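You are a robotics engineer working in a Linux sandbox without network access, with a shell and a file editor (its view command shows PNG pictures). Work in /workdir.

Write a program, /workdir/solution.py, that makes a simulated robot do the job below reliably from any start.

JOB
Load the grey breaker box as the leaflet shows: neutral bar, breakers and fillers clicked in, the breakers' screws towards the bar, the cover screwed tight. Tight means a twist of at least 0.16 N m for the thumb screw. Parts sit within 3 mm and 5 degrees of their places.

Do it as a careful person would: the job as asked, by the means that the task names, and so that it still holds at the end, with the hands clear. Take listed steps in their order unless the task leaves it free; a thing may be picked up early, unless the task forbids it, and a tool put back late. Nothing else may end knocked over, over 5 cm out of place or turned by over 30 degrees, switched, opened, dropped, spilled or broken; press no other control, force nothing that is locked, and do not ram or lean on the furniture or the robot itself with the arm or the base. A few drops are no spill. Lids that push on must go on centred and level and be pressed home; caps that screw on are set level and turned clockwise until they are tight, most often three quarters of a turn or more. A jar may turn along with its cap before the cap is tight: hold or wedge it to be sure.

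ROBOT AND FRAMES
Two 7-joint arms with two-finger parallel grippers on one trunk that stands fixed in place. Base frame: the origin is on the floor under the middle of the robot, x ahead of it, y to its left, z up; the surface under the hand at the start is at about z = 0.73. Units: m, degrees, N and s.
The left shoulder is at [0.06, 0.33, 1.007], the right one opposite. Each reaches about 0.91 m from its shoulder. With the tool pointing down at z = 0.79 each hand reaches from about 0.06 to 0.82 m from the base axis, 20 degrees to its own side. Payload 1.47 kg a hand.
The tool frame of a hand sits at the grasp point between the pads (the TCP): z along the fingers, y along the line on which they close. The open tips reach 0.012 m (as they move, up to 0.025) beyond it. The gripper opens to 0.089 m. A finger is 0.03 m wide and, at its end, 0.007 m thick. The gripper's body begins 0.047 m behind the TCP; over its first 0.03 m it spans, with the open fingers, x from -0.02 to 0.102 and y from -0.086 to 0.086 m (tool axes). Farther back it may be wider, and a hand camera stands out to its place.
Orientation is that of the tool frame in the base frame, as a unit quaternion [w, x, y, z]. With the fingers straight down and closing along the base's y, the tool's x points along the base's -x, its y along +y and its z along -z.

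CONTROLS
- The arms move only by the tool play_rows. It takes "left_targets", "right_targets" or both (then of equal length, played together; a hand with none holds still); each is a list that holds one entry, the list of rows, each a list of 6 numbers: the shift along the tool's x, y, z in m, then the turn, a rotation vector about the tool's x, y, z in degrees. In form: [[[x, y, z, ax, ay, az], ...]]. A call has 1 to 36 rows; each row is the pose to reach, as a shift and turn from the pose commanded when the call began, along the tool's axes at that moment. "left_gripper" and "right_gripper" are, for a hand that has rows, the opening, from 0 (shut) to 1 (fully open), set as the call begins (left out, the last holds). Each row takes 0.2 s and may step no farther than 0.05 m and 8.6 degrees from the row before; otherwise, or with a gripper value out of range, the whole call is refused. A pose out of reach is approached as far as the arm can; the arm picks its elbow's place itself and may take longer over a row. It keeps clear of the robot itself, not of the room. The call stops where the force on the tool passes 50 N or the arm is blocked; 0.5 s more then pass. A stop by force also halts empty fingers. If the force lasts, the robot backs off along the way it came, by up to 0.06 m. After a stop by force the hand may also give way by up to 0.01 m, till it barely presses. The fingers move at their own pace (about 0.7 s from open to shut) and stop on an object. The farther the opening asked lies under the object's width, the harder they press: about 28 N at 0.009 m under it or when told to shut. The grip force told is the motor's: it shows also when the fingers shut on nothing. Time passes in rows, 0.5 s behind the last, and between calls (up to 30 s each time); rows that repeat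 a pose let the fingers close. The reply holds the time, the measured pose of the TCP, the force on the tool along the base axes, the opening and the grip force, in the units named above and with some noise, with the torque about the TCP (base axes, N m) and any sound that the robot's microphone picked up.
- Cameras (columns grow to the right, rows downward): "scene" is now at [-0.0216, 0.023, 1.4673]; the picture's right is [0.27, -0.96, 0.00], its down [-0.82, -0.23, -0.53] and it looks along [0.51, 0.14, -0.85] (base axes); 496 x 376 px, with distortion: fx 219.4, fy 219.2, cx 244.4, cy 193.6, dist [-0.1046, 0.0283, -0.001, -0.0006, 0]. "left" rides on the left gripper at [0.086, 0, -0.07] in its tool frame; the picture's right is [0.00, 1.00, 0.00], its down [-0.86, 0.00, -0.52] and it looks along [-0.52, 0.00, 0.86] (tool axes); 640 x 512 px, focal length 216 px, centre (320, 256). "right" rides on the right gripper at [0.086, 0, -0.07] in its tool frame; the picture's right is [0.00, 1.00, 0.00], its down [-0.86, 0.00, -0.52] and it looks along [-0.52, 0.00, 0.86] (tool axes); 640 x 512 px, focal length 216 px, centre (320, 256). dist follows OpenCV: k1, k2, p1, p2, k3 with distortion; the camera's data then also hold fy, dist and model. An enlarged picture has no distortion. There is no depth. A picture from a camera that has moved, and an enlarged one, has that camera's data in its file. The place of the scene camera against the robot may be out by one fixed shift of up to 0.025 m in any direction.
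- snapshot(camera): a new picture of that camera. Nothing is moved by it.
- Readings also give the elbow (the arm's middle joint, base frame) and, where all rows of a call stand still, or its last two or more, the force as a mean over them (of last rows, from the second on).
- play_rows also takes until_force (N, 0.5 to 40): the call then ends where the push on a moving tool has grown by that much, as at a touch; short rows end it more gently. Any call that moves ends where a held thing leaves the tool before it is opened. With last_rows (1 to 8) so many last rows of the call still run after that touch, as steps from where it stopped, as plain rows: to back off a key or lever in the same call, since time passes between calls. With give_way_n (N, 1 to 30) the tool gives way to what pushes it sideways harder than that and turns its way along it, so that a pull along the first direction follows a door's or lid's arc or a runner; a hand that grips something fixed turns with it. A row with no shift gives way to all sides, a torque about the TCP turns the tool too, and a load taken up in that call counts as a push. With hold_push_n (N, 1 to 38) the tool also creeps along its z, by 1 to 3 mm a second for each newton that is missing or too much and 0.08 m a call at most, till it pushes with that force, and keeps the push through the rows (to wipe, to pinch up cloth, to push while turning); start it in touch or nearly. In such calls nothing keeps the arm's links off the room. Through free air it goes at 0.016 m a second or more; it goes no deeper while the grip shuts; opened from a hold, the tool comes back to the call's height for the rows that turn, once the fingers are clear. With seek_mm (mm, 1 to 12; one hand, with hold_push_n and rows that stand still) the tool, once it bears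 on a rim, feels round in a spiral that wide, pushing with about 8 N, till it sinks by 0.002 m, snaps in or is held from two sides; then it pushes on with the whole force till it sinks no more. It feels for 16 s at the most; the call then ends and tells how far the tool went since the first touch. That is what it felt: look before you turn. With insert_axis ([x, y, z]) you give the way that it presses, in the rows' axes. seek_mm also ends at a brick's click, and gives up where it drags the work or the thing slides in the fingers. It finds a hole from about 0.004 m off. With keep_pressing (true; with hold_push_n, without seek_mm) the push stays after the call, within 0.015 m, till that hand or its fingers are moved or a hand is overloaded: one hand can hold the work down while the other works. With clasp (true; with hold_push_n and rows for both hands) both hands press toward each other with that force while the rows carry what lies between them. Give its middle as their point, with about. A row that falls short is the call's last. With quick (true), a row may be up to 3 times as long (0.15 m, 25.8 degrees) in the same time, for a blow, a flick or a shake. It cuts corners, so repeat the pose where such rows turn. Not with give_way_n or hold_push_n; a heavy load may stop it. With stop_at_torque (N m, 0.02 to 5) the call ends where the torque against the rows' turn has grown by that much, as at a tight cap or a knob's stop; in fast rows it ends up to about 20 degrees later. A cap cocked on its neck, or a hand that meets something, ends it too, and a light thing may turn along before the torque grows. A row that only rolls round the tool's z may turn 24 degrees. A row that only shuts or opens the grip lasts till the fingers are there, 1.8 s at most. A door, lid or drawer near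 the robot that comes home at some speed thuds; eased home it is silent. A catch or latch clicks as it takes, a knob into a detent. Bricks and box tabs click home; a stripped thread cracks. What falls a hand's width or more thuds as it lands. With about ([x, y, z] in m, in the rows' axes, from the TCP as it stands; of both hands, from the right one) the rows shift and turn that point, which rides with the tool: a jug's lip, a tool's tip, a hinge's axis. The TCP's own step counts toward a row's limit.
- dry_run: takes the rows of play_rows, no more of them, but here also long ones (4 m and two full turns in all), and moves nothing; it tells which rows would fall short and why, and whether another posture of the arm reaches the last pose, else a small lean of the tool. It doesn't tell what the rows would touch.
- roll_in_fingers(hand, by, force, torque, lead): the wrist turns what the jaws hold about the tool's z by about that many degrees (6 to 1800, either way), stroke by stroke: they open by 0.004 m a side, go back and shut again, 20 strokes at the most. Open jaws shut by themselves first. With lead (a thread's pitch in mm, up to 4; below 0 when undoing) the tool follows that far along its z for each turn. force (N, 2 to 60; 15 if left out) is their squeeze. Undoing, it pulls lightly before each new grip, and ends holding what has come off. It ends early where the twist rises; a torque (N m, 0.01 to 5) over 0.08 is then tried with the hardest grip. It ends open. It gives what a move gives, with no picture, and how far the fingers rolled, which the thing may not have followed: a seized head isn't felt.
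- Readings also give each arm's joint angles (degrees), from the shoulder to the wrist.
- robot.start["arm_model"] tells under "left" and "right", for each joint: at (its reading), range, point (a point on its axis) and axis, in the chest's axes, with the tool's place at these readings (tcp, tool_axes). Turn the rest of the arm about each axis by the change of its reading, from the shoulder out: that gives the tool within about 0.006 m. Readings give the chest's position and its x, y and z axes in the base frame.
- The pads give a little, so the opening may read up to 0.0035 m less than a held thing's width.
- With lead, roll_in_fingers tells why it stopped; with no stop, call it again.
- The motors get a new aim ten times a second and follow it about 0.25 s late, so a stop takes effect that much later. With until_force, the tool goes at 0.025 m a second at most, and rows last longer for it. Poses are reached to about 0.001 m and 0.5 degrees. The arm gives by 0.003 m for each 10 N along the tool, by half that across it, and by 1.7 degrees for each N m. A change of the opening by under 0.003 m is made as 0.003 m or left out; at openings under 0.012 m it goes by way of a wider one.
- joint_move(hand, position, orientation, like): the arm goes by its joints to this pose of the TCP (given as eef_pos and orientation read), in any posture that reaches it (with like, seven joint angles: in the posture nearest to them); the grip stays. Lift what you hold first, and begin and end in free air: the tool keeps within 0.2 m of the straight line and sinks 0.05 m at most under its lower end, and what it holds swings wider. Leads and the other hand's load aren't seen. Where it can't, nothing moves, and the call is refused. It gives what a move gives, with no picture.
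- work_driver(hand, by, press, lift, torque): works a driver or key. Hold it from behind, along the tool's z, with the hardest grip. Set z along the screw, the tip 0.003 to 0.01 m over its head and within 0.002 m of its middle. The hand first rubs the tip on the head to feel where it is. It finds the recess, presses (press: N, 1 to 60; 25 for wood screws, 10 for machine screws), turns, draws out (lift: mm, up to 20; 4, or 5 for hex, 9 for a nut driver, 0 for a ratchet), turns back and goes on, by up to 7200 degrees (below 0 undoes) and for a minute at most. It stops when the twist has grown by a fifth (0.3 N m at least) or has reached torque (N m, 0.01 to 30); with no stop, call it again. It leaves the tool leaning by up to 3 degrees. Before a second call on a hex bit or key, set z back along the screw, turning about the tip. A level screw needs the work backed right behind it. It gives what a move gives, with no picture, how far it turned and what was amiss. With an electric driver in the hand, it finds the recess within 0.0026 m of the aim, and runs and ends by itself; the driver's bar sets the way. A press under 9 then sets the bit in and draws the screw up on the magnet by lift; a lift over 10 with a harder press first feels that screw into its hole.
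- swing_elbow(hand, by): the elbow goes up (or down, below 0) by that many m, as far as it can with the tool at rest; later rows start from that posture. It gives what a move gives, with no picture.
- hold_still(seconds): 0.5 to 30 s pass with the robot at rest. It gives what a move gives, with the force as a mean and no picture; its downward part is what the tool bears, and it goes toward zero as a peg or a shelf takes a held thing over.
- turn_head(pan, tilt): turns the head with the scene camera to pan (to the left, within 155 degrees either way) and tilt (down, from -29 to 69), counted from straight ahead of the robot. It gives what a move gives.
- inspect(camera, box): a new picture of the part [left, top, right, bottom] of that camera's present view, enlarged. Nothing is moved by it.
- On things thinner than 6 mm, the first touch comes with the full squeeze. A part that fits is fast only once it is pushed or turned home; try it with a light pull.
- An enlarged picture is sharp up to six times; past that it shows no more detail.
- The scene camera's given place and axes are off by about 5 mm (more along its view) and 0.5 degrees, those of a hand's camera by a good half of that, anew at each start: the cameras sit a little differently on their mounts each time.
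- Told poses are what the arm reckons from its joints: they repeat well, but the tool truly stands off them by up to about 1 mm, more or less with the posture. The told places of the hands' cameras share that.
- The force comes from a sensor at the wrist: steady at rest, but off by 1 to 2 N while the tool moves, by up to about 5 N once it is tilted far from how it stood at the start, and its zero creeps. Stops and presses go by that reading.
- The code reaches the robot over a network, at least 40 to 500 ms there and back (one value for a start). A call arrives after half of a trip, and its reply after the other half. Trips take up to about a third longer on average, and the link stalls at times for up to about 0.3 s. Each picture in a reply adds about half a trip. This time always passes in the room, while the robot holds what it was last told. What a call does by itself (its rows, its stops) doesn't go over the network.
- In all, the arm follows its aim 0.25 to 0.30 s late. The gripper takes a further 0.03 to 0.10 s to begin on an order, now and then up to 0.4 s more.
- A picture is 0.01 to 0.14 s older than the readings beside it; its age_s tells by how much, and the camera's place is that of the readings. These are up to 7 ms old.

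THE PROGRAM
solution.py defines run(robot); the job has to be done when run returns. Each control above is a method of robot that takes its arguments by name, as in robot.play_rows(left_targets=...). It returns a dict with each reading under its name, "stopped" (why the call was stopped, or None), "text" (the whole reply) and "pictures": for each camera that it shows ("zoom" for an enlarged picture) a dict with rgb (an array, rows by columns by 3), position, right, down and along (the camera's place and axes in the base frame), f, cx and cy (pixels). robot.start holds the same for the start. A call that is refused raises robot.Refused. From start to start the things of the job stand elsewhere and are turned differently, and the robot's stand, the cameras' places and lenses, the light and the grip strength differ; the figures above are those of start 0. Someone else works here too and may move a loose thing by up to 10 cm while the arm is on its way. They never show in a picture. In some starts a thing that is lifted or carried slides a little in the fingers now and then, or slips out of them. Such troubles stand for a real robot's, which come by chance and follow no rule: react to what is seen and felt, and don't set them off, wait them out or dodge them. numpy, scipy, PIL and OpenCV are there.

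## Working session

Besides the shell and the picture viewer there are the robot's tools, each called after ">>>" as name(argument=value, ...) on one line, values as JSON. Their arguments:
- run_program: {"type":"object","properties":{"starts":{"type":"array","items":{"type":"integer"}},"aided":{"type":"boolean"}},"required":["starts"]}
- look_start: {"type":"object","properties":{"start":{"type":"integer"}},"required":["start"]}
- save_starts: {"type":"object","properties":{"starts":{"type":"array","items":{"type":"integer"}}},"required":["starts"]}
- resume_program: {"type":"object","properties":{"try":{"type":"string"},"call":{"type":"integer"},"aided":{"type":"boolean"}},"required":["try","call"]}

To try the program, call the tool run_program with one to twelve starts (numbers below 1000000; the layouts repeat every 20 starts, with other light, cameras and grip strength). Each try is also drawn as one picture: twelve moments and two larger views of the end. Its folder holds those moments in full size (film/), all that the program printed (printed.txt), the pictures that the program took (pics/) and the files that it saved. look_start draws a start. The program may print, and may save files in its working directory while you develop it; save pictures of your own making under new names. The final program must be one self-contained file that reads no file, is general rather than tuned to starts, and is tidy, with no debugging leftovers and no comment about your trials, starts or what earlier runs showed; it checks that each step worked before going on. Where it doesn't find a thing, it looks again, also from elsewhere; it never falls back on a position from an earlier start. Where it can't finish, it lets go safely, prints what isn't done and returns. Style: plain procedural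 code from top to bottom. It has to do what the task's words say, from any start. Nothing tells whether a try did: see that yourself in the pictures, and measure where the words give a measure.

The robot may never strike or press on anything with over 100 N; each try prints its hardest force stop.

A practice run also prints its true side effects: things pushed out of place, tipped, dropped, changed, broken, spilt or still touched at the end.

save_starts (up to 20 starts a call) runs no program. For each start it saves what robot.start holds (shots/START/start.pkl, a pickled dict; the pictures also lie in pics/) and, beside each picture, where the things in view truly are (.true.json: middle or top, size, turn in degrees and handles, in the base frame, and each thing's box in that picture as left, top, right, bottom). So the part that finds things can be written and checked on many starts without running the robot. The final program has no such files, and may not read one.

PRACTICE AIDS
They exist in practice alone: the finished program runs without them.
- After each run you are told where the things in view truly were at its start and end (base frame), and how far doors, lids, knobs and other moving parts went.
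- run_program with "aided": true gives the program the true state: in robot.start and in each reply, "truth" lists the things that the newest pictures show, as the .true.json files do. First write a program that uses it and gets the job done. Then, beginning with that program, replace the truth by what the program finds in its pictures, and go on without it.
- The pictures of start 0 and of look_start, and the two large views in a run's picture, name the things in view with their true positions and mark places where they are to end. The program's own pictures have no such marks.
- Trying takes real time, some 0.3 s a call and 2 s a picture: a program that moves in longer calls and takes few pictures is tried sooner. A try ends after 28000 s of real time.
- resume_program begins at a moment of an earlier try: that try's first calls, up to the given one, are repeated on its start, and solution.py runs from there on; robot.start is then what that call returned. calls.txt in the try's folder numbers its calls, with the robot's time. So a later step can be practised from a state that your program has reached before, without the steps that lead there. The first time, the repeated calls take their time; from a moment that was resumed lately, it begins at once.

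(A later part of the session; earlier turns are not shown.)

View /workdir/pics/m.png

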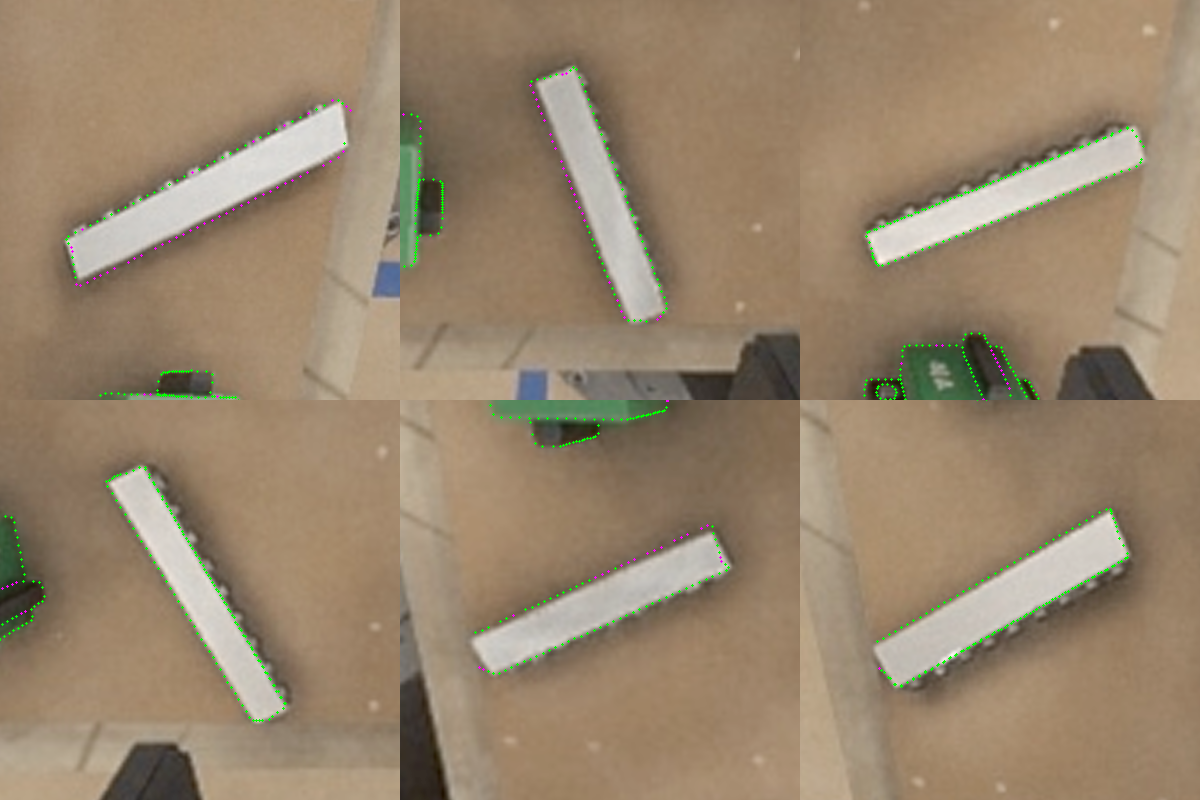

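```bash
cd /workdir; wc -l src/*.py; cat src/g_finding.py
```

```text
    95 src/a_geometry.py
   194 src/b_shapes.py
   198 src/c_contours.py
    37 src/d_clearance.py
    86 src/e_motion.py
    50 src/f_looking.py
   313 src/g_finding.py
    66 src/h_world.py
   225 src/i_grasps.py
   296 src/j_travel.py
   177 src/k_handling.py
   312 src/l_job.py
    50 src/z_run.py
  2099 total


# ---------------------------------------------------------------- finding the things

def sampled(view, image, points):
    """The image's values where a grid of points shows in the view, and whether it shows there."""
    spots, depth = pixels(view, points)
    values = cv2.remap(image, np.clip(spots, -9, 9999).astype(np.float32), None, cv2.INTER_LINEAR)
    return values, in_picture(view, spots, depth, 1)


def backdrop(view, scene):
    """For each pixel the index of the known thing that it shows (the hands come last) and its colour."""
    rows, columns = view["rgb"].shape[:2]
    grid = np.stack(np.meshgrid(np.arange(1.5, columns, 4), np.arange(1.5, rows, 4)), -1)
    rays = np.dstack([(grid - view["centre"]) / view["f"], np.ones(grid.shape[:2])]).reshape(-1, 3)
    things, _, colours, _ = first_hits(scene + view["hands"], view["camera"][:3, 3],
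                                       unit(rays) @ view["camera"][:3, :3].T)
    return [np.kron(found.reshape(grid.shape[:2]), np.ones((4, 4), int)) for found in (things, colours)]


def grown(mask, size):
    return cv2.dilate(mask.astype(np.uint8), np.ones((size, size), np.uint8)) > 0


def find_large(kind, views, fittings=()):
    """Looks over the whole table for the housing, with its fittings, or the cover. Gives the pose and its match."""
    form, cell = SHAPES[kind], 0.004
    foot, level, half = {"housing": (BOARD_Z, 0.012, (0.140, 0.050)),
                         "cover": (BOARD_Z + 0.014, COVER_TOP * MM, (0.160, 0.085))}[kind]
    corner = np.array([0.0, -0.6])
    xs, ys = np.meshgrid(*(low + np.arange(0, 1.3, cell) for low in corner))
    points = np.dstack([xs, ys, np.full(xs.shape, foot + level)])
    total, weight = np.zeros(points.shape), np.full(xs.shape, 1e-9)
    for view in views:
        clear = ~grown(backdrop(view, [])[0] >= 0, 9)
        features = colour_features(cv2.blur(view["rgb"], (3, 3)).astype(np.float32))
        values, shows = sampled(view, np.dstack([features - np.median(features[clear], 0), clear]), points)
        sight = view["camera"][:3, 3] - points
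        share = shows * (values[..., 3] > 0.99) * unit(sight)[..., 2] ** 14
        total += values[..., :3] * share[..., None]
        weight += share
    plan = (total / weight[..., None] * CHROMA_WEIGHT).astype(np.float32)
    counts = np.round(np.divide(half, cell)).astype(int)
    xs, ys = np.meshgrid(*(np.arange(-count, count + 1) * cell for count in counts))
    rays = unit(np.c_[xs.ravel(), ys.ravel(), np.full(xs.size, level - 5.0)])
    colours = first_hits([(form, np.eye(4)), *fittings], np.array([0.0, 0.0, 5.0]), rays)[2]
    pattern = COLOUR_TABLE[colours] * CHROMA_WEIGHT
    pattern = cv2.blur(pattern.reshape(*xs.shape, 3).astype(np.float32), (2, 2))
    guesses = []
    for yaw in range(0, 360, 3):
        warp = cv2.getRotationMatrix2D((len(plan) / 2, len(plan) / 2), yaw, 1.0)
        scores = cv2.matchTemplate(cv2.warpAffine(plan, warp, plan.shape[:2]), pattern, cv2.TM_CCOEFF_NORMED)
        _, score, _, spot = cv2.minMaxLoc(np.where(np.abs(scores) < 0.999, scores, 0))
        place = corner + cell * (cv2.invertAffineTransform(warp) @ np.r_[spot + counts, 1.0])
        guesses.append((score, shift(*place, foot) @ turn("z", yaw)))
    best = max(guesses, key=lambda guess: guess[0])[1]
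    flipped = best @ shift(y=2 * SLOT_Y * MM) @ turn("z", 180)
    pose, match = max((fit(form, pose, views, [], ABOUT_RESTING, (14, 9, 6, 4), fittings)
                       for pose in (best, flipped)), key=lambda found: found[1])
    return shift(*pose[:2, 3], foot) @ turn("z", heading(pose)), match


CLASSES = ("black", "white", "red", "blue", "green", "any")
MAIN_CLASS = {"green": "green", "red": "red", "blue": "blue", "bar": "white", "screw": "black", "filler": "black"}
VOXEL = 0.004
VOXEL_CORNER = np.array([-0.30, -0.32, -0.010])
VOXEL_COUNTS = (276, 116, 26)
VOXELS_OFF_TABLE = 13
RACK_TIP = 0.007
RESTING_TURNS = {"breaker": [("x", 0), ("y", 90), ("y", -90), ("x", 90), ("x", -90), ("x", 130), ("x", -130)],
                 "bar": [("x", 0), ("x", 90), ("x", 180)], "screw": [("x", 55), ("x", 90), ("x", 180)],
                 "filler": [("x", 0), ("x", 180), ("x", 131), ("y", 108)]}


def ramp(values, low, high):
    return np.clip((values - low) / (high - low), 0, 1)


def likeness(view, scene):
    """How much each pixel looks like each class, and (last) whether it is clear of known things.

    The scene begins with the board, whose colour is the measure for the others.
    """
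    things, colours = backdrop(view, scene)
    features = colour_features(cv2.blur(view["rgb"], (2, 2)).astype(np.float32))
    bare = colours == COLOUR_INDEX["board"]
    if bare.mean() < 0.03:
        return np.zeros((*bare.shape, 7), np.float32)
    light, red, blue = np.moveaxis(features + COLOURS["board"] - np.median(features[bare], 0), 2, 0)
    vivid = [ramp(red + blue, 0.2, 0.45) * ramp(red, 0.3, 0.5), ramp(blue - red, 0.2, 0.5) * ramp(blue, 0.05, 0.25),
             ramp(-red - blue, 0.3, 0.55) * ramp(-red, 0.05, 0.2)]
    plain = (1 - np.max(vivid, 0)) * np.maximum(ramp(red - blue, 0.42, 0.28), ramp(light, 3.9, 3.6))
    maps = [plain * ramp(light, 5.1, 4.9), plain * ramp(light, 5.3, 5.6), *vivid]
    maps += [np.minimum(sum(maps), 1), np.ones(light.shape)]
    return (np.dstack(maps) * ~grown(things > 0, 5)[..., None]).astype(np.float32)


def voxel_points(indices):
    return VOXEL_CORNER + VOXEL * np.asarray(indices)


def vote(views, scene):
    """For each voxel over the board, the share of the views in which it looks like each class."""
    points = carry(scene[0][1], voxel_points(np.moveaxis(np.indices(VOXEL_COUNTS), 0, -1)))
    points = points.reshape(VOXEL_COUNTS[0], -1, 3).astype(np.float32)
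    total = np.zeros((*points.shape[:2], 7), np.float32)
    for view in views:
        values, shows = sampled(view, likeness(view, scene), points)
        nearness = 0.06 / (((points - view["camera"][:3, 3].astype(np.float32)) ** 2).sum(2) + 0.02)
        total += values * (shows * nearness)[..., None]
    return np.moveaxis(total[..., :6] / (total[..., 6:] + 0.15), 2, 0).reshape(6, *VOXEL_COUNTS).copy()


def depth_in(form, points):
    """How far the points lie outside each of the shape's solids (below 0: inside)."""
    return (np.tensordot(points, form["planes"][..., :3], (1, 2)) + form["planes"][..., 3]).max(2)


def lying(kind, axis, degrees):
    """The thing, turned about an axis, on the plane z = 0 with its middle over the origin."""
    pose = turn(axis, degrees) @ shift(*-SHAPES[kind]["middle"])
    return shift(z=-carry(pose, SHAPES[kind]["corners"])[:, 2].min()) @ pose


@functools.cache
def resting_poses(kind):
    """The ways in which the thing can rest; the last for a screw is standing in the rack."""
    poses = [lying(kind, *lie) for lie in RESTING_TURNS.get(kind, RESTING_TURNS["breaker"])]
    return poses + [shift(z=RACK_TIP)] if kind == "screw" else poses


@functools.cache
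def stencil(kind):
    """Points in and round the thing, the class to read at each and its weight in the score."""
    form = SHAPES[kind]
    points = form["middle"] + np.random.default_rng(0).uniform(-1.2, 1.2, (60000, 3)) * form["radius"]
    depths = depth_in(form, points)
    colours, depths = form["colours"][depths.argmin(1)], depths.min(1)
    groups = [(points[(depths < -MM) & (colours == COLOUR_INDEX[name])][:70], CLASSES.index(name), 0.5)
              for name in {MAIN_CLASS[kind], "white" if kind == "bar" else "black"}]
    groups += [(points[depths < -MM][:100], 5, 1.5 - 0.5 * len(groups)),
               (points[(depths > 3 * MM) & (depths < 8 * MM)][:160], 5, -1.0)]
    return (np.vstack([spots for spots, _, _ in groups]),
            np.concatenate([np.full(len(spots), index) for spots, index, _ in groups]),
            np.concatenate([np.full(len(spots), weight / len(spots)) for spots, _, weight in groups]))


def best_lies(kind, votes, voxel):
    """The scores and poses (board frame) of the best lie near a voxel, for each way of resting."""
    points, classes, weights = stencil(kind)
    reach = int(SHAPES[kind]["radius"] / VOXEL * 0.7) + 2
    offsets = np.array([(x, y, 0) for x in range(-reach, reach + 1) for y in range(-reach, reach + 1)])
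    strides = np.array(votes.strides) // votes.itemsize
    lies = []
    for resting in resting_poses(kind):
        poses = [shift(*voxel_points(voxel)[:2]) @ turn("z", yaw) @ resting for yaw in range(0, 360, 10)]
        cells = np.round((np.array([carry(pose, points) for pose in poses]) - VOXEL_CORNER) / VOXEL).astype(int)
        above = cells[0, :, 2] >= 3
        balanced = np.where(weights < 0, weights * above / above[weights < 0].mean(), weights)
        flat = cells @ strides[1:] + classes * strides[0]
        scores = votes.take(flat[:, None] + (offsets @ strides[1:])[:, None], mode="clip") @ balanced
        yaw, offset = np.unravel_index(scores.argmax(), scores.shape)
        lies.append((scores.max(), shift(*VOXEL * offsets[offset]) @ poses[yaw]))
    return sorted(lies, key=lambda lie: -lie[0])


def peaks(heat, count):
    found = []
    for _ in range(count):
        found.append(np.unravel_index(heat.argmax(), heat.shape))
        x, y, _ = found[-1]
        heat[max(x - 8, 0):x + 9, max(y - 8, 0):y + 9] = 0
    return found


def fit_resting(kind, poses, views, scene):
    """The best fit from these resting poses; a leaning one where that is clearly better.

    A screw or a filler may seem to fit when it is sunk in another thing or nearly hidden; that counts for less.
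    """
    def fitted(start, *options):
        pose, match = fit(SHAPES[kind], start, views, scene, *options)
        if MAIN_CLASS[kind] == "black" and match > 0.3:
            seen = max(len(outline(SHAPES[kind], pose, view, scene)[0]) for view in views)
            match *= min(seen / 35, 1) * (clearance(SHAPES[kind], pose, scene)[0] > -0.004)
        return pose, match

    pose, match = max((fitted(pose, RESTING) for pose in poses), key=lambda found: found[1], default=(None, 0.0))
    if match > (0.6 if kind == "bar" else 0.8) or match < 0.15:
        return pose, match
    play = stiffness((30, 30, 30), (0.02 if kind == "bar" else 30, 30, 30), pose[:3, :3])
    leant, better = fitted(pose, play, (9, 7, 5, 4, 3, 2, 1.5))
    return (leant, better) if better > match + 0.08 and apart(leant, pose)[1] > 3 else (pose, match)


def nearest_views(views, spot):
    return sorted(views, key=lambda view: np.linalg.norm(view["camera"][:3, 3] - spot))[:6]


def fit_guess(kind, lies, views, scene, thorough):
    """Fits a thing to the views, beginning with the likeliest of its lies. Gives the pose and its match."""
    form = SHAPES[kind]
    poses = [scene[0][1] @ pose for score, pose in lies[:3] if score > max(lies[0][0] - 0.12, 0.3)]
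    if not poses or clearance(form, poses[0], scene[1:])[0] < -0.008:
        return None, 0.0
    spot = carry(poses[0], form["middle"])
    if kind == "bar":
        poses = [pose @ shift(x=along) for pose in poses for along in (-0.01, 0.0, 0.01)]
    near = [view for view in views if in_picture(view, *pixels(view, spot))]
    if thorough and lies[0][0] > 0.55:
        poses, near = poses + all_lies(kind, spot, scene), nearest_views(near, spot)
    return fit_resting(kind, poses, near, scene)


def find_loose(wanted, views, scene):
    """Looks for things of the wanted kinds beside those of the scene. Gives (kind, pose) for each one found.

    Shadows resemble the black things, so poor matches for them are only taken in a second round, the best first.
    """
    votes, wanted, scene, found = vote(views, scene), list(wanted), list(scene), []
    for second, kind in itertools.product((False, True), MAIN_CLASS):
        if kind not in wanted:
            continue
        form, black = SHAPES[kind], MAIN_CLASS[kind] == "black"
        heat = votes[CLASSES.index(MAIN_CLASS[kind])] * votes[5] ** 3
        heat = gaussian_filter(heat, 1.2) - gaussian_filter(heat, (6, 6, 1.2))
        heat[:, :VOXELS_OFF_TABLE] = 0
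        guesses = sorted((best_lies(kind, votes, voxel) for voxel in peaks(heat, wanted.count(kind) + 6)),
                         key=lambda lies: -lies[0][0])
        fits = (fit_guess(kind, lies, views, scene, second and black) for lies in guesses if kind in wanted)
        for pose, match in sorted(fits, key=lambda pair: -pair[1]) if second else fits:
            if (kind in wanted and match > (0.6 if black and not second else 0.4)
                    and clearance(form, pose, scene[1:])[0] > -0.012):
                wanted.remove(kind)
                found.append((kind, pose))
                scene.append((form, pose))
                erase(votes, form, inverse(scene[0][1]) @ pose)
    return found


def all_lies(kind, spot, scene):
    """The poses in which a screw or a filler can lie round about a spot, on whatever is there."""
    rays = unit(np.array([(0, 0, -1), (0.008, 0, -1), (-0.008, 0, -1), (0, 0.008, -1), (0, -0.008, -1)]))
    above = spot + (0, 0, 1)
    places = above + rays * np.minimum(first_hits(scene, above, rays)[3], above[2] - TABLE_Z)[:, None]
    poses = [shift(*place) @ turn("z", yaw) @ lying(kind, *lie)
             for place in places for lie in RESTING_TURNS[kind] for yaw in range(0, 360, 24)]
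    return [pose for pose, gap in zip(poses, clearance(SHAPES[kind], poses, scene)) if gap > -0.006]


def find_on_cover(kind, face, views, scene):
    """Looks for a black thing at the darkest spot over the cover's face. Gives its pose and match."""
    xs, ys = np.meshgrid(np.arange(-0.165, 0.166, 0.003), np.arange(-0.09, 0.091, 0.003))
    points, total = carry(face, np.dstack([xs, ys, np.full(xs.shape, 0.008)])), 0.0
    for view in views:
        pale = ~grown(~np.isin(backdrop(view, scene)[1], (COLOUR_INDEX["grey"], COLOUR_INDEX["white"])), 5)
        light = colour_features(view["rgb"].astype(np.float32))[..., 0]
        dark = pale & (light < np.median(light[pale] if pale.any() else light) - 0.5)
        values, shows = sampled(view, np.dstack([dark, pale]).astype(np.float32), points)
        total += values * shows[..., None]
    heat = gaussian_filter(total[..., 0] / (total[..., 1] + 1), 2)
    spot = points[np.unravel_index(heat.argmax(), heat.shape)]
    if heat.max() < 0.4:
        return face, 0.0
    return fit_resting(kind, all_lies(kind, spot, scene), nearest_views(views, spot), scene)


def erase(votes, form, pose):
    """Takes the votes out that a thing found explains."""
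    low = np.round((carry(pose, form["middle"]) - VOXEL_CORNER) / VOXEL).astype(int) - 17
    cells = np.clip(np.indices((35, 35, 35)).reshape(3, -1).T + low, 0, np.array(VOXEL_COUNTS) - 1)
    inside = depth_in(form, carry(inverse(pose), voxel_points(cells))).min(1) < 4 * MM
    votes[(slice(None), *cells[inside].T)] = 0


def brightness(kind, pose, points, view, scene):
    """The log brightness at points (mm) of a thing; nan where something other than its small features hides them."""
    points, origin = carry(pose, np.multiply(points, MM)), view["camera"][:3, 3]
    colours, shows = sampled(view, view["rgb"], points)
    sight = (points - origin).reshape(-1, 3)
    things, solids, _, distance = first_hits([(SHAPES[kind], pose)] + scene + view["hands"], origin, unit(sight))
    free = (distance > np.linalg.norm(sight, axis=1)) | ((things == 0) & (solids >= (1 if kind == "bar" else 2)))
    return np.where(shows & free.reshape(shows.shape), np.log(colours.max(2) + 6.0), np.nan)


def telltale(kind, pose, view, scene):
    """How much the view speaks for the thing being this way round, by its screws and its toggle."""
    if kind == "bar":
        along = np.arange(-46.4, 46.3, 0.725)
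        light = brightness(kind, pose, [[(x, y, 17.3) for x in along] for y in (-2, 0, 2)], view, scene)
        light = light[np.isfinite(light).mean(1) > 0.6]
        if not len(light):
            return 0.0
        wave = np.nan_to_num(light - np.nanmean(light, 1, keepdims=True)) * np.exp(2j * np.pi * along / 11.6)
        return 10 * abs(wave.mean()) - 0.2
    poles = (-PITCH / 2, PITCH / 2) if kind == "green" else (0.0,)
    pairs = [((x + aside, -30, 47), (x + aside, 30, 47)) for x in poles for aside in (-2, 2)]
    pairs += [((x + aside, -7.5, 69), (x + aside, 7.5, 69)) for x in poles for aside in (-5, 5)]
    light = brightness(kind, pose, pairs, view, scene)
    return np.nan_to_num(np.clip(light[:, 0] - light[:, 1], -0.7, 0.7)).mean()


def right_way_round(kind, pose, views, scene, margin):
    """The pose, or its look-alike half a turn on where the views speak for that by more than margin."""
    if kind == "bar":
        other = pose @ shift(z=0.016) @ turn("x", 180)
    elif kind in BREAKERS:
        other = pose @ turn("z", 180)
    else:
        return pose
    gain = sum(telltale(kind, other, view, scene) - telltale(kind, pose, view, scene) for view in views)
    return other if gain > margin else pose
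```

```bash
cd /workdir; cat src/h_world.py
```

```text
# ---------------------------------------------------------------- what is known about the things

def new_thing(kind):
    """state is "loose", "lost", "seated" (in or on the housing) or the hand that holds it."""
    return {"kind": kind, "pose": None, "state": "lost", "studied": kind != "bar"}


def pose_of(world, thing):
    if thing["state"] in HANDS:
        return tool(world, thing["state"]) @ inverse(thing["grip"])
    return world["housing"]["pose"] @ thing["seat"] if thing["state"] == "seated" else thing["pose"]


def middle_of(world, thing):
    return carry(pose_of(world, thing), SHAPES[thing["kind"]]["middle"])


def in_state(world, *states):
    return [thing for thing in world["things"] if thing["state"] in states]


def shapes_of(world, things, *without):
    return [(SHAPES[thing["kind"]], pose_of(world, thing)) for thing in things
            if thing["state"] != "lost" and not any(thing is other for other in without)]


def scene_of(world, *without):
    """The board and all things whose place is known, as (shape, pose) pairs."""
    return [(SHAPES["board"], world["board"])] + shapes_of(world, world["things"], *without)


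def fittings_of(world, thing):
    return [(SHAPES[part["kind"]], part["seat"]) for part in in_state(world, "seated") if thing is world["housing"]]


def small_loose(world):
    return [thing for thing in in_state(world, "loose") if thing["kind"] in MAIN_CLASS]


def fixtures(world, *without):
    """What the hands must keep clear of, but for the small loose things."""
    large = [thing for thing in in_state(world, "loose") if thing["kind"] not in MAIN_CLASS]
    return ([(GROUND, world["board"]), (SHAPES["board"], world["board"]), (LEAFLET, world["leaflet"])]
            + shapes_of(world, large + in_state(world, "seated"), *without))


def hole_seats(hole):
    """A screw that stands in this hole of the cover, on its thread."""
    return [placed(COVER_SEAT, *hole, COVER_TOP - 3.8) @ turn("z", yaw) for yaw in range(0, 360, 30)]


def hole_goals(world, hole):
    return [world["housing"]["pose"] @ seat for seat in hole_seats(hole)]


def in_hole(thing):
    """Whether a loose thing is a screw that stands in a hole of the cover."""
    return thing["kind"] == "screw" and thing["pose"][2, 2] > 0.9 and thing["pose"][2, 3] > BOARD_Z + 0.04


def screw_standing(world, hole):
    """The loose screw that stands in this hole, if any."""
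    return next((thing for thing in in_state(world, "loose") if thing["kind"] == "screw"
                 and apart(thing["pose"], hole_goals(world, hole)[0])[0] < 0.008), None)
```

```bash
cd /workdir; cat src/l_job.py src/z_run.py
```

```text
# ---------------------------------------------------------------- the steps of the job

LAYOUT = [("green", 0.5), ("red", 2), ("blue", 3), ("red", 4), ("red", 6), ("blue", 7), ("blue", 8)]
FILLER_SLOTS = (5, 9)
NEAR_BY = [(0, 0), (1.3, 0), (-1.3, 0), (0, 1.3), (0, -1.3), (1.3, 1.3), (1.3, -1.3), (-1.3, 1.3), (-1.3, -1.3),
           (2.6, 0), (-2.6, 0), (0, 2.6), (0, -2.6)]
PRESS_POINTS = {"bar": (0, 0, 18), "filler": (0, 0, 27), **dict.fromkeys(BREAKERS, (0, -13, 63.2))}


def slot_seat(slot, height=SLOT_Z):
    return placed(np.eye(4), (slot - 4.5) * PITCH, SLOT_Y - 0.4, height)


def both_ways(seat):
    return [seat, seat @ turn("z", 180)]


def handiest(world, kind, goals):
    """The thing of this kind to work on next: one that is in a hand, or the one that is easiest to get."""
    for thing in in_state(world, *HANDS):
        if thing["kind"] == kind:
            return thing
        set_down(world, thing, aside_goals(world, thing))
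    things = [thing for thing in in_state(world, "loose") if thing["kind"] == kind]
    if not things:
        world["searched"] = False
        raise Mishap(f"no {kind} is to be seen")
    for thing in things:
        if not thing["studied"]:
            study(world, thing)
    return min(things, key=lambda thing: (plan(world, thing, goals, SEAT)[0], thing["pose"][2, 2]))


def hold_over(world, thing, seats):
    """Brings a thing over one of its seats and looks at both. Gives the seat."""
    for _ in range(4):
        goal = fetch(world, thing, [world["housing"]["pose"] @ seat for seat in seats], SEAT)
        hand, seat = thing["state"], inverse(world["housing"]["pose"]) @ goal
        travel(world, hand, shift(z=0.085) @ goal @ thing["grip"], [goal @ thing["grip"]])
        views = [look(world, hand), close_up(world, hand, thing, 0.03)]
        check_grip(world, thing, views[1:])
        check_place(world, world["housing"], views)
        if len(plan(world, thing, [world["housing"]["pose"] @ seat], SEAT)[1]) == 1:
            return seat
    raise Mishap(f"the {thing['kind']} cannot be held over its seat")


def thread_holds(world, thing, idle):
    """Turns a screw forward under a light push and tugs at it. Tells whether a thread holds it, or turns it back."""
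    hand = thing["state"]
    for _ in range(3):
        push_step(world, hand, idle, 0.0004 * (3 - (force_on(world, hand) - idle)[2]))
    twist(world, thing, 45)
    ease_off(world, hand, idle)
    if not comes_free(world, thing):
        return True
    twist(world, thing, -45)
    return False


def lower_into(world, thing, seat):
    """Lowers a held thing into its seat, feeling round for it. Gives the force on the tool in free air.

    A breaker comes down a little aside from its neighbour.
    """
    hand, goal, screw = thing["state"], world["housing"]["pose"] @ seat, thing["kind"] == "screw"
    aside = 1.4 if thing["kind"] in BREAKERS else 0.0
    go_straight(world, hand, placed(goal, aside, 0, 80) @ thing["grip"])
    idle = force_on(world, hand)
    if not move(world, {hand: placed(goal, aside, 0, 13) @ thing["grip"]}, until_force=6)["stopped"]:
        for x, y in np.multiply(NEAR_BY[:10] if aside or screw else NEAR_BY, 2 if screw else 1) + (aside / 4, 0):
            go_straight(world, hand, placed(goal, x, y, 12) @ thing["grip"])
            height = lower_to_touch(world, hand, placed(goal, x, y) @ thing["grip"])
            ease_off(world, hand, idle)
            if thread_holds(world, thing, idle) if screw else height < 0.003:
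                return idle
    check_hold(world, hand)
    go_straight(world, hand, shift(z=0.085) @ goal @ thing["grip"])
    if screw and world["mishaps"] % 2:
        set_down(world, thing, aside_goals(world, thing))
    raise Mishap(f"the {thing['kind']} does not go into its seat")


def clipped_things(world):
    return [thing for thing in in_state(world, "seated") if thing["kind"] in PRESS_POINTS]


def all_clicked(world):
    """Whether a snap has been heard for each seated thing, and one more for each that popped out again."""
    return world["snaps"] - world["pops"] >= len(clipped_things(world))


def press(world, hand, idle, most):
    """Pushes down, harder and harder, until all has clicked or the force is most; then eases off."""
    for _ in range(12):
        if all_clicked(world) or (force_on(world, hand) - idle)[2] > most:
            break
        push_step(world, hand, idle, 0.0025)
    ease_off(world, hand, idle)


def press_home(world, thing):
    """Presses a thing that sits in its seat with the shut fingertips."""
    point = placed(pose_of(world, thing), *PRESS_POINTS[thing["kind"]])
    goals = [pose @ DOWN @ shift(z=-tip_depth(0.0)) for pose in both_ways(point)]
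    hand, goal = min(itertools.product(HANDS, goals),
                     key=lambda pair: strain(world, *pair) + 5 * apart(tool(world, pair[0]), pair[1])[0])
    park(world, OTHER[hand])
    set_fingers(world, {hand: 0.0})
    travel(world, hand, shift(z=0.035) @ goal, [goal])
    idle = force_on(world, hand)
    move(world, {hand: shift(z=0.008) @ goal}, until_force=6)
    if lower_to_touch(world, hand, goal) < 0.004:
        press(world, hand, idle, 38)
    go_straight(world, hand, shift(z=0.07) @ goal)


def press_all_home(world, near):
    """Presses the seated things, those near this one first, until all have clicked."""
    distances = [np.linalg.norm(middle_of(world, thing) - middle_of(world, near)) for thing in clipped_things(world)]
    for index in np.argsort(distances):
        if not all_clicked(world):
            press_home(world, clipped_things(world)[index])


def click_in(world, kind, seats):
    thing = handiest(world, kind, [world["housing"]["pose"] @ seat for seat in seats])
    seat = hold_over(world, thing, seats)
    hand = thing["state"]
    idle = lower_into(world, thing, seat)
    thing.update(state="seated", seat=seat)
    press(world, hand, idle, 27)
    let_go(world, hand)
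    press_all_home(world, thing)
    if not all_clicked(world):
        thing.update(pose=pose_of(world, thing), state="loose")
        raise Mishap(f"the {kind} does not click in")


def pull_housing(world):
    """Draws the housing nearer if some of its seats are out of reach."""
    housing = world["housing"]
    seats = [placed(np.eye(4), *hole, 190) for hole in HOLES] + [placed(np.eye(4), 0, HOLDER_Y, 165)]
    for pull in np.arange(0.0, 0.2, 0.01):
        goal = shift(*-pull * world["board"][:3, 1]) @ housing["pose"]
        stretch = np.array([wrist_state(hand, goal @ seats @ DOWN)[0] for hand in HANDS])
        if stretch.min(0).max() < (0.62 if pull else 0.638):
            break
    if not pull:
        return
    lane = [(SHAPES["housing"], shift(*-back * world["board"][:3, 1]) @ housing["pose"])
            for back in (pull / 2, pull, pull + 0.015)]
    for thing in small_loose(world):
        if thing["kind"] != "screw" and clearance(SHAPES[thing["kind"]], thing["pose"], lane[:2])[0] < 0.006:
            set_down(world, thing, aside_goals(world, thing, lane))
    steps = plan(world, housing, [goal], CARRY)[1]
    if not steps or not take(world, steps[0][0], housing, steps[0][1]):
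        raise Mishap("the housing cannot be gripped")
    hand = housing["state"]
    move(world, {hand: shift(*-pull * world["board"][:3, 1]) @ tool(world, hand)}, step=0.008)
    let_go(world, hand, 0.12)
    check_place(world, world["housing"], [look(world, hand)])


def handle_grips(world, poses):
    """For each hand the best grip on a handle of the cover that suits all these poses of it, or None."""
    table, widths, costs, _ = grasps("handles")
    fixed, loose, grips = fixtures(world, world["cover"]), shapes_of(world, small_loose(world)), {}
    for hand in HANDS:
        total = costs + sum(np.where(SIDE[hand] * (pose @ table - pose)[:, 1, 3] > 0.1,
                                     working_costs(world, hand, pose @ table, widths, fixed, loose), np.inf)
                            for pose in poses)
        if np.isinf(total.min()):
            return None
        grips[hand] = table[total.argmin()]
    return grips


def carry_cover(world, grips, goal, step=0.025, **options):
    """Moves the cover with both hands in step."""
    starts = {hand: tool(world, hand) @ inverse(grip) for hand, grip in grips.items()}
    distance, angle = apart(starts["left"], goal)
    count = int(max(distance / step, angle / 2)) + 1
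    ways = {hand: [nudged(start, share * step_between(start, goal, np.zeros(3)), start[:3, 3]) @ grips[hand]
                   for share in np.arange(1, count + 1) / count] for hand, start in starts.items()}
    stopped = follow(world, ways, rest=3, **options)["stopped"]
    if min(reading(world, hand, "grip_width") for hand in HANDS) < 0.044:
        raise Mishap("the cover has slipped out of a hand")
    return stopped


def cover_height(world, grips, goal):
    return max((tool(world, hand) - goal @ grip)[2, 3] for hand, grip in grips.items())


def put_cover_on(world):
    cover, housing = world["cover"], world["housing"]
    if cover["state"] != "loose" or not handle_grips(world, [cover["pose"], housing["pose"] @ COVER_SEAT]):
        places = free_places(world, cover, [turn("z", heading(housing["pose"]) + yaw) for yaw in (0, -8, 8)], count=8)
        set_down(world, cover, [pose for pose in places if handle_grips(world, [pose, housing["pose"] @ COVER_SEAT])])
    grips = handle_grips(world, [cover["pose"], housing["pose"] @ COVER_SEAT])
    if not grips:
        raise Mishap("the cover's handles are out of reach")
    planned = cover["pose"]
    set_fingers(world, dict.fromkeys(HANDS, 0.066))
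    park(world, "right")
    for hand in HANDS:
        travel(world, hand, backed_off(planned @ grips[hand]), [planned @ grips[hand]])
    check_place(world, cover, [look(world, hand) for hand in HANDS])
    if not same_place(cover, planned, cover["pose"]):
        raise Mishap("the cover lies otherwise than it did")
    stopped = move(world, {hand: cover["pose"] @ grip for hand, grip in grips.items()}, until_force=6)["stopped"]
    set_fingers(world, dict.fromkeys(HANDS, 0.066 if stopped else 0.0))
    try:
        if any(abs(reading(world, hand, "grip_width") - 0.049) > 0.003 for hand in HANDS):
            raise Mishap("the hands missed the cover's handles")
        cover.update(state="left", grip=grips["left"], width=0.05, use=CARRY)
        carry_cover(world, grips, levelled(cover["pose"], BOARD_Z + 0.1))
        carry_cover(world, grips, shift(z=0.044) @ housing["pose"] @ COVER_SEAT)
        views = [look(world, hand) for hand in HANDS]
        check_place(world, world["housing"], views)
        pose, match = fit(SHAPES["cover"], pose_of(world, cover), views, scene_of(world, cover),
                          stiffness((5, 5, 3), (3, 2, 2), housing["pose"][:3, :3]))
        if match > 0.4:
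            grips = {hand: inverse(pose) @ tool(world, hand) for hand in HANDS}
        goal = housing["pose"] @ COVER_SEAT
        for x, y in NEAR_BY:
            carry_cover(world, grips, placed(goal, x, y, 26))
            carry_cover(world, grips, placed(goal, x, y, -5), 0.002, until_force=6)
            if cover_height(world, grips, goal) < 0.0022:
                cover.update(state="seated", seat=COVER_SEAT)
                break
        else:
            carry_cover(world, grips, shift(z=0.044) @ goal)
            carry_cover(world, grips, levelled(planned, BOARD_Z + 0.1))
            carry_cover(world, grips, shift(z=-0.003) @ planned, 0.004, until_force=6)
            raise Mishap("the cover does not go on")
    finally:
        if cover["state"] != "seated":
            cover["state"] = "lost"
        set_fingers(world, dict.fromkeys(HANDS, 0.066))
        move(world, {hand: backed_off(tool(world, hand)) for hand in HANDS})


def hole_stretch(world, hand, hole):
    return wrist_state(hand, placed(world["housing"]["pose"], *hole, 190) @ DOWN)[0]


def stand_screw(world, thing, hole, for_good):
    """Leaves a screw standing in a hole; caught by the thread if it is to stay there."""
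    seat = hold_over(world, thing, hole_seats(hole))
    lower_into(world, thing, seat)
    if not for_good:
        twist(world, thing, -45)
    let_go(world, thing["state"])
    thing["pose"] = world["housing"]["pose"] @ seat


def bring_screw(world, hole):
    """Gets a screw to stand in the hole. A free hole serves to pass it to the other hand."""
    thing = handiest(world, "screw", hole_goals(world, hole))
    free = [other for other in world["free holes"] if other != hole and not screw_standing(world, other)]
    if free and not plan(world, thing, hole_goals(world, hole), SEAT)[1]:
        relay = min(free, key=lambda other: max(hole_stretch(world, hand, other) for hand in HANDS))
        thing = handiest(world, "screw", hole_goals(world, relay))
        stand_screw(world, thing, relay, False)
    stand_screw(world, thing, hole, True)
    return thing


def screw_in(world, hole):
    """Sets a screw in the hole, grips it anew and turns it until it is tight, and stays so at a second try."""
    thing = screw_standing(world, hole) or bring_screw(world, hole)
    steps = plan(world, thing, [thing["pose"]], TURN)[1]
    if not steps or not take(world, steps[0][0], thing, steps[0][1]):
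        raise Mishap("the screw in the hole cannot be gripped")
    hand, seat = thing["state"], hole_seats(hole)[0]
    thing["state"] = "loose"
    begun, tight = tool(world, hand), 0
    for _ in range(5):
        move(world, {hand: frame(begun[:3, :3], (*begun[:2, 3], tool(world, hand)[2, 3]))})
        stopped = act(world, "roll_in_fingers", hand=hand, by=1100, lead=1.0, torque=0.25)["stopped"] or ""
        tight = tight + 1 if "twist" in stopped else 0
        if tight == 2 or "nothing" in stopped or begun[2, 3] - tool(world, hand)[2, 3] > 0.008:
            break
    set_fingers(world, {hand: opened(thing["width"])})
    go_straight(world, hand, shift(z=0.085) @ tool(world, hand))
    if tight < 2:
        raise Mishap("the screw does not draw tight")
    thing.update(state="seated", seat=placed(seat, z=-5.6))
    world["free holes"].remove(hole)


def carry_out(world, step, *arguments):
    """Does a step, trying again after a mishap, with a fresh search if a thing has gone missing."""
    for attempt in range(8):
        world["mishaps"], missing = attempt, len(in_state(world, "lost"))
        try:
            if missing and not world["searched"]:
                search(world)
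                missing = len(in_state(world, "lost"))
            if world["housing"]["state"] == "lost" or world["cover"]["state"] == "lost":
                world["searched"] = False
                raise Mishap("the housing or the cover is not to be seen")
            return step(world, *arguments)
        except (Mishap, world["robot"].Refused) as mishap:
            if attempt == 7:
                raise
            print(f"Trying again: {mishap}")
            world["searched"] &= len(in_state(world, "lost")) <= missing


def new_world(robot):
    housing, cover = new_thing("housing"), new_thing("cover")
    kit = ["bar"] + [kind for kind, _ in LAYOUT] + ["screw"] * len(HOLES) + ["filler"] * len(FILLER_SLOTS)
    return {"robot": robot, "readings": dict(robot.start), "snaps": 0, "pops": 0, "mishaps": 0,
            "searched": False, "board": None,
            "mounts": {hand: np.eye(4) for hand in HANDS}, "barred": {hand: [] for hand in HANDS},
            "focus": {hand: robot.start["pictures"][hand]["f"] for hand in HANDS}, "free holes": list(HOLES),
            "housing": housing, "cover": cover, "things": [housing, cover] + [new_thing(kind) for kind in kit]}


def steps_of(world):
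    """The steps of the leaflet in their order: name, function and arguments."""
    steps = [("housing within reach", pull_housing),
             ("neutral bar", click_in, "bar", both_ways(placed(np.eye(4), 0, HOLDER_Y, HOLDER_Z)))]
    steps += [(f"{kind} breaker in slot {int(slot) + 1}", click_in, kind, [slot_seat(slot)]) for kind, slot in LAYOUT]
    steps += [("cover", put_cover_on)]
    holes = sorted(HOLES, key=lambda hole: -hole_stretch(world, "right", hole))
    steps += [(f"thumb screw {number + 1}", screw_in, hole) for number, hole in enumerate(holes)]
    return steps + [(f"filler in slot {slot + 1}", click_in, "filler", both_ways(slot_seat(slot, 58.0)))
                    for slot in FILLER_SLOTS]


def clear_hands(world):
    """Sets down whatever is still held, if need be where it is, and takes the hands away."""
    for hand in HANDS:
        with contextlib.suppress(Mishap, world["robot"].Refused):
            for thing in in_state(world, hand):
                set_down(world, thing, aside_goals(world, thing))
        with contextlib.suppress(Mishap, world["robot"].Refused):
            if in_state(world, hand):
                move(world, {hand: shift(z=BOARD_Z - tool(world, hand)[2, 3]) @ tool(world, hand)}, until_force=4)
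                let_go(world, hand)
            if world["board"] is not None:
                park(world, hand)


def run(robot):
    world = new_world(robot)
    steps = [("the whole box",)]
    try:
        survey(world)
        steps = steps_of(world)
        while steps:
            carry_out(world, *steps[0][1:])
            steps.pop(0)
    except (Mishap, robot.Refused) as mishap:
        print(f"Stopped: {mishap}. Not done: {', '.join(step[0] for step in steps)}.")
    clear_hands(world)
```

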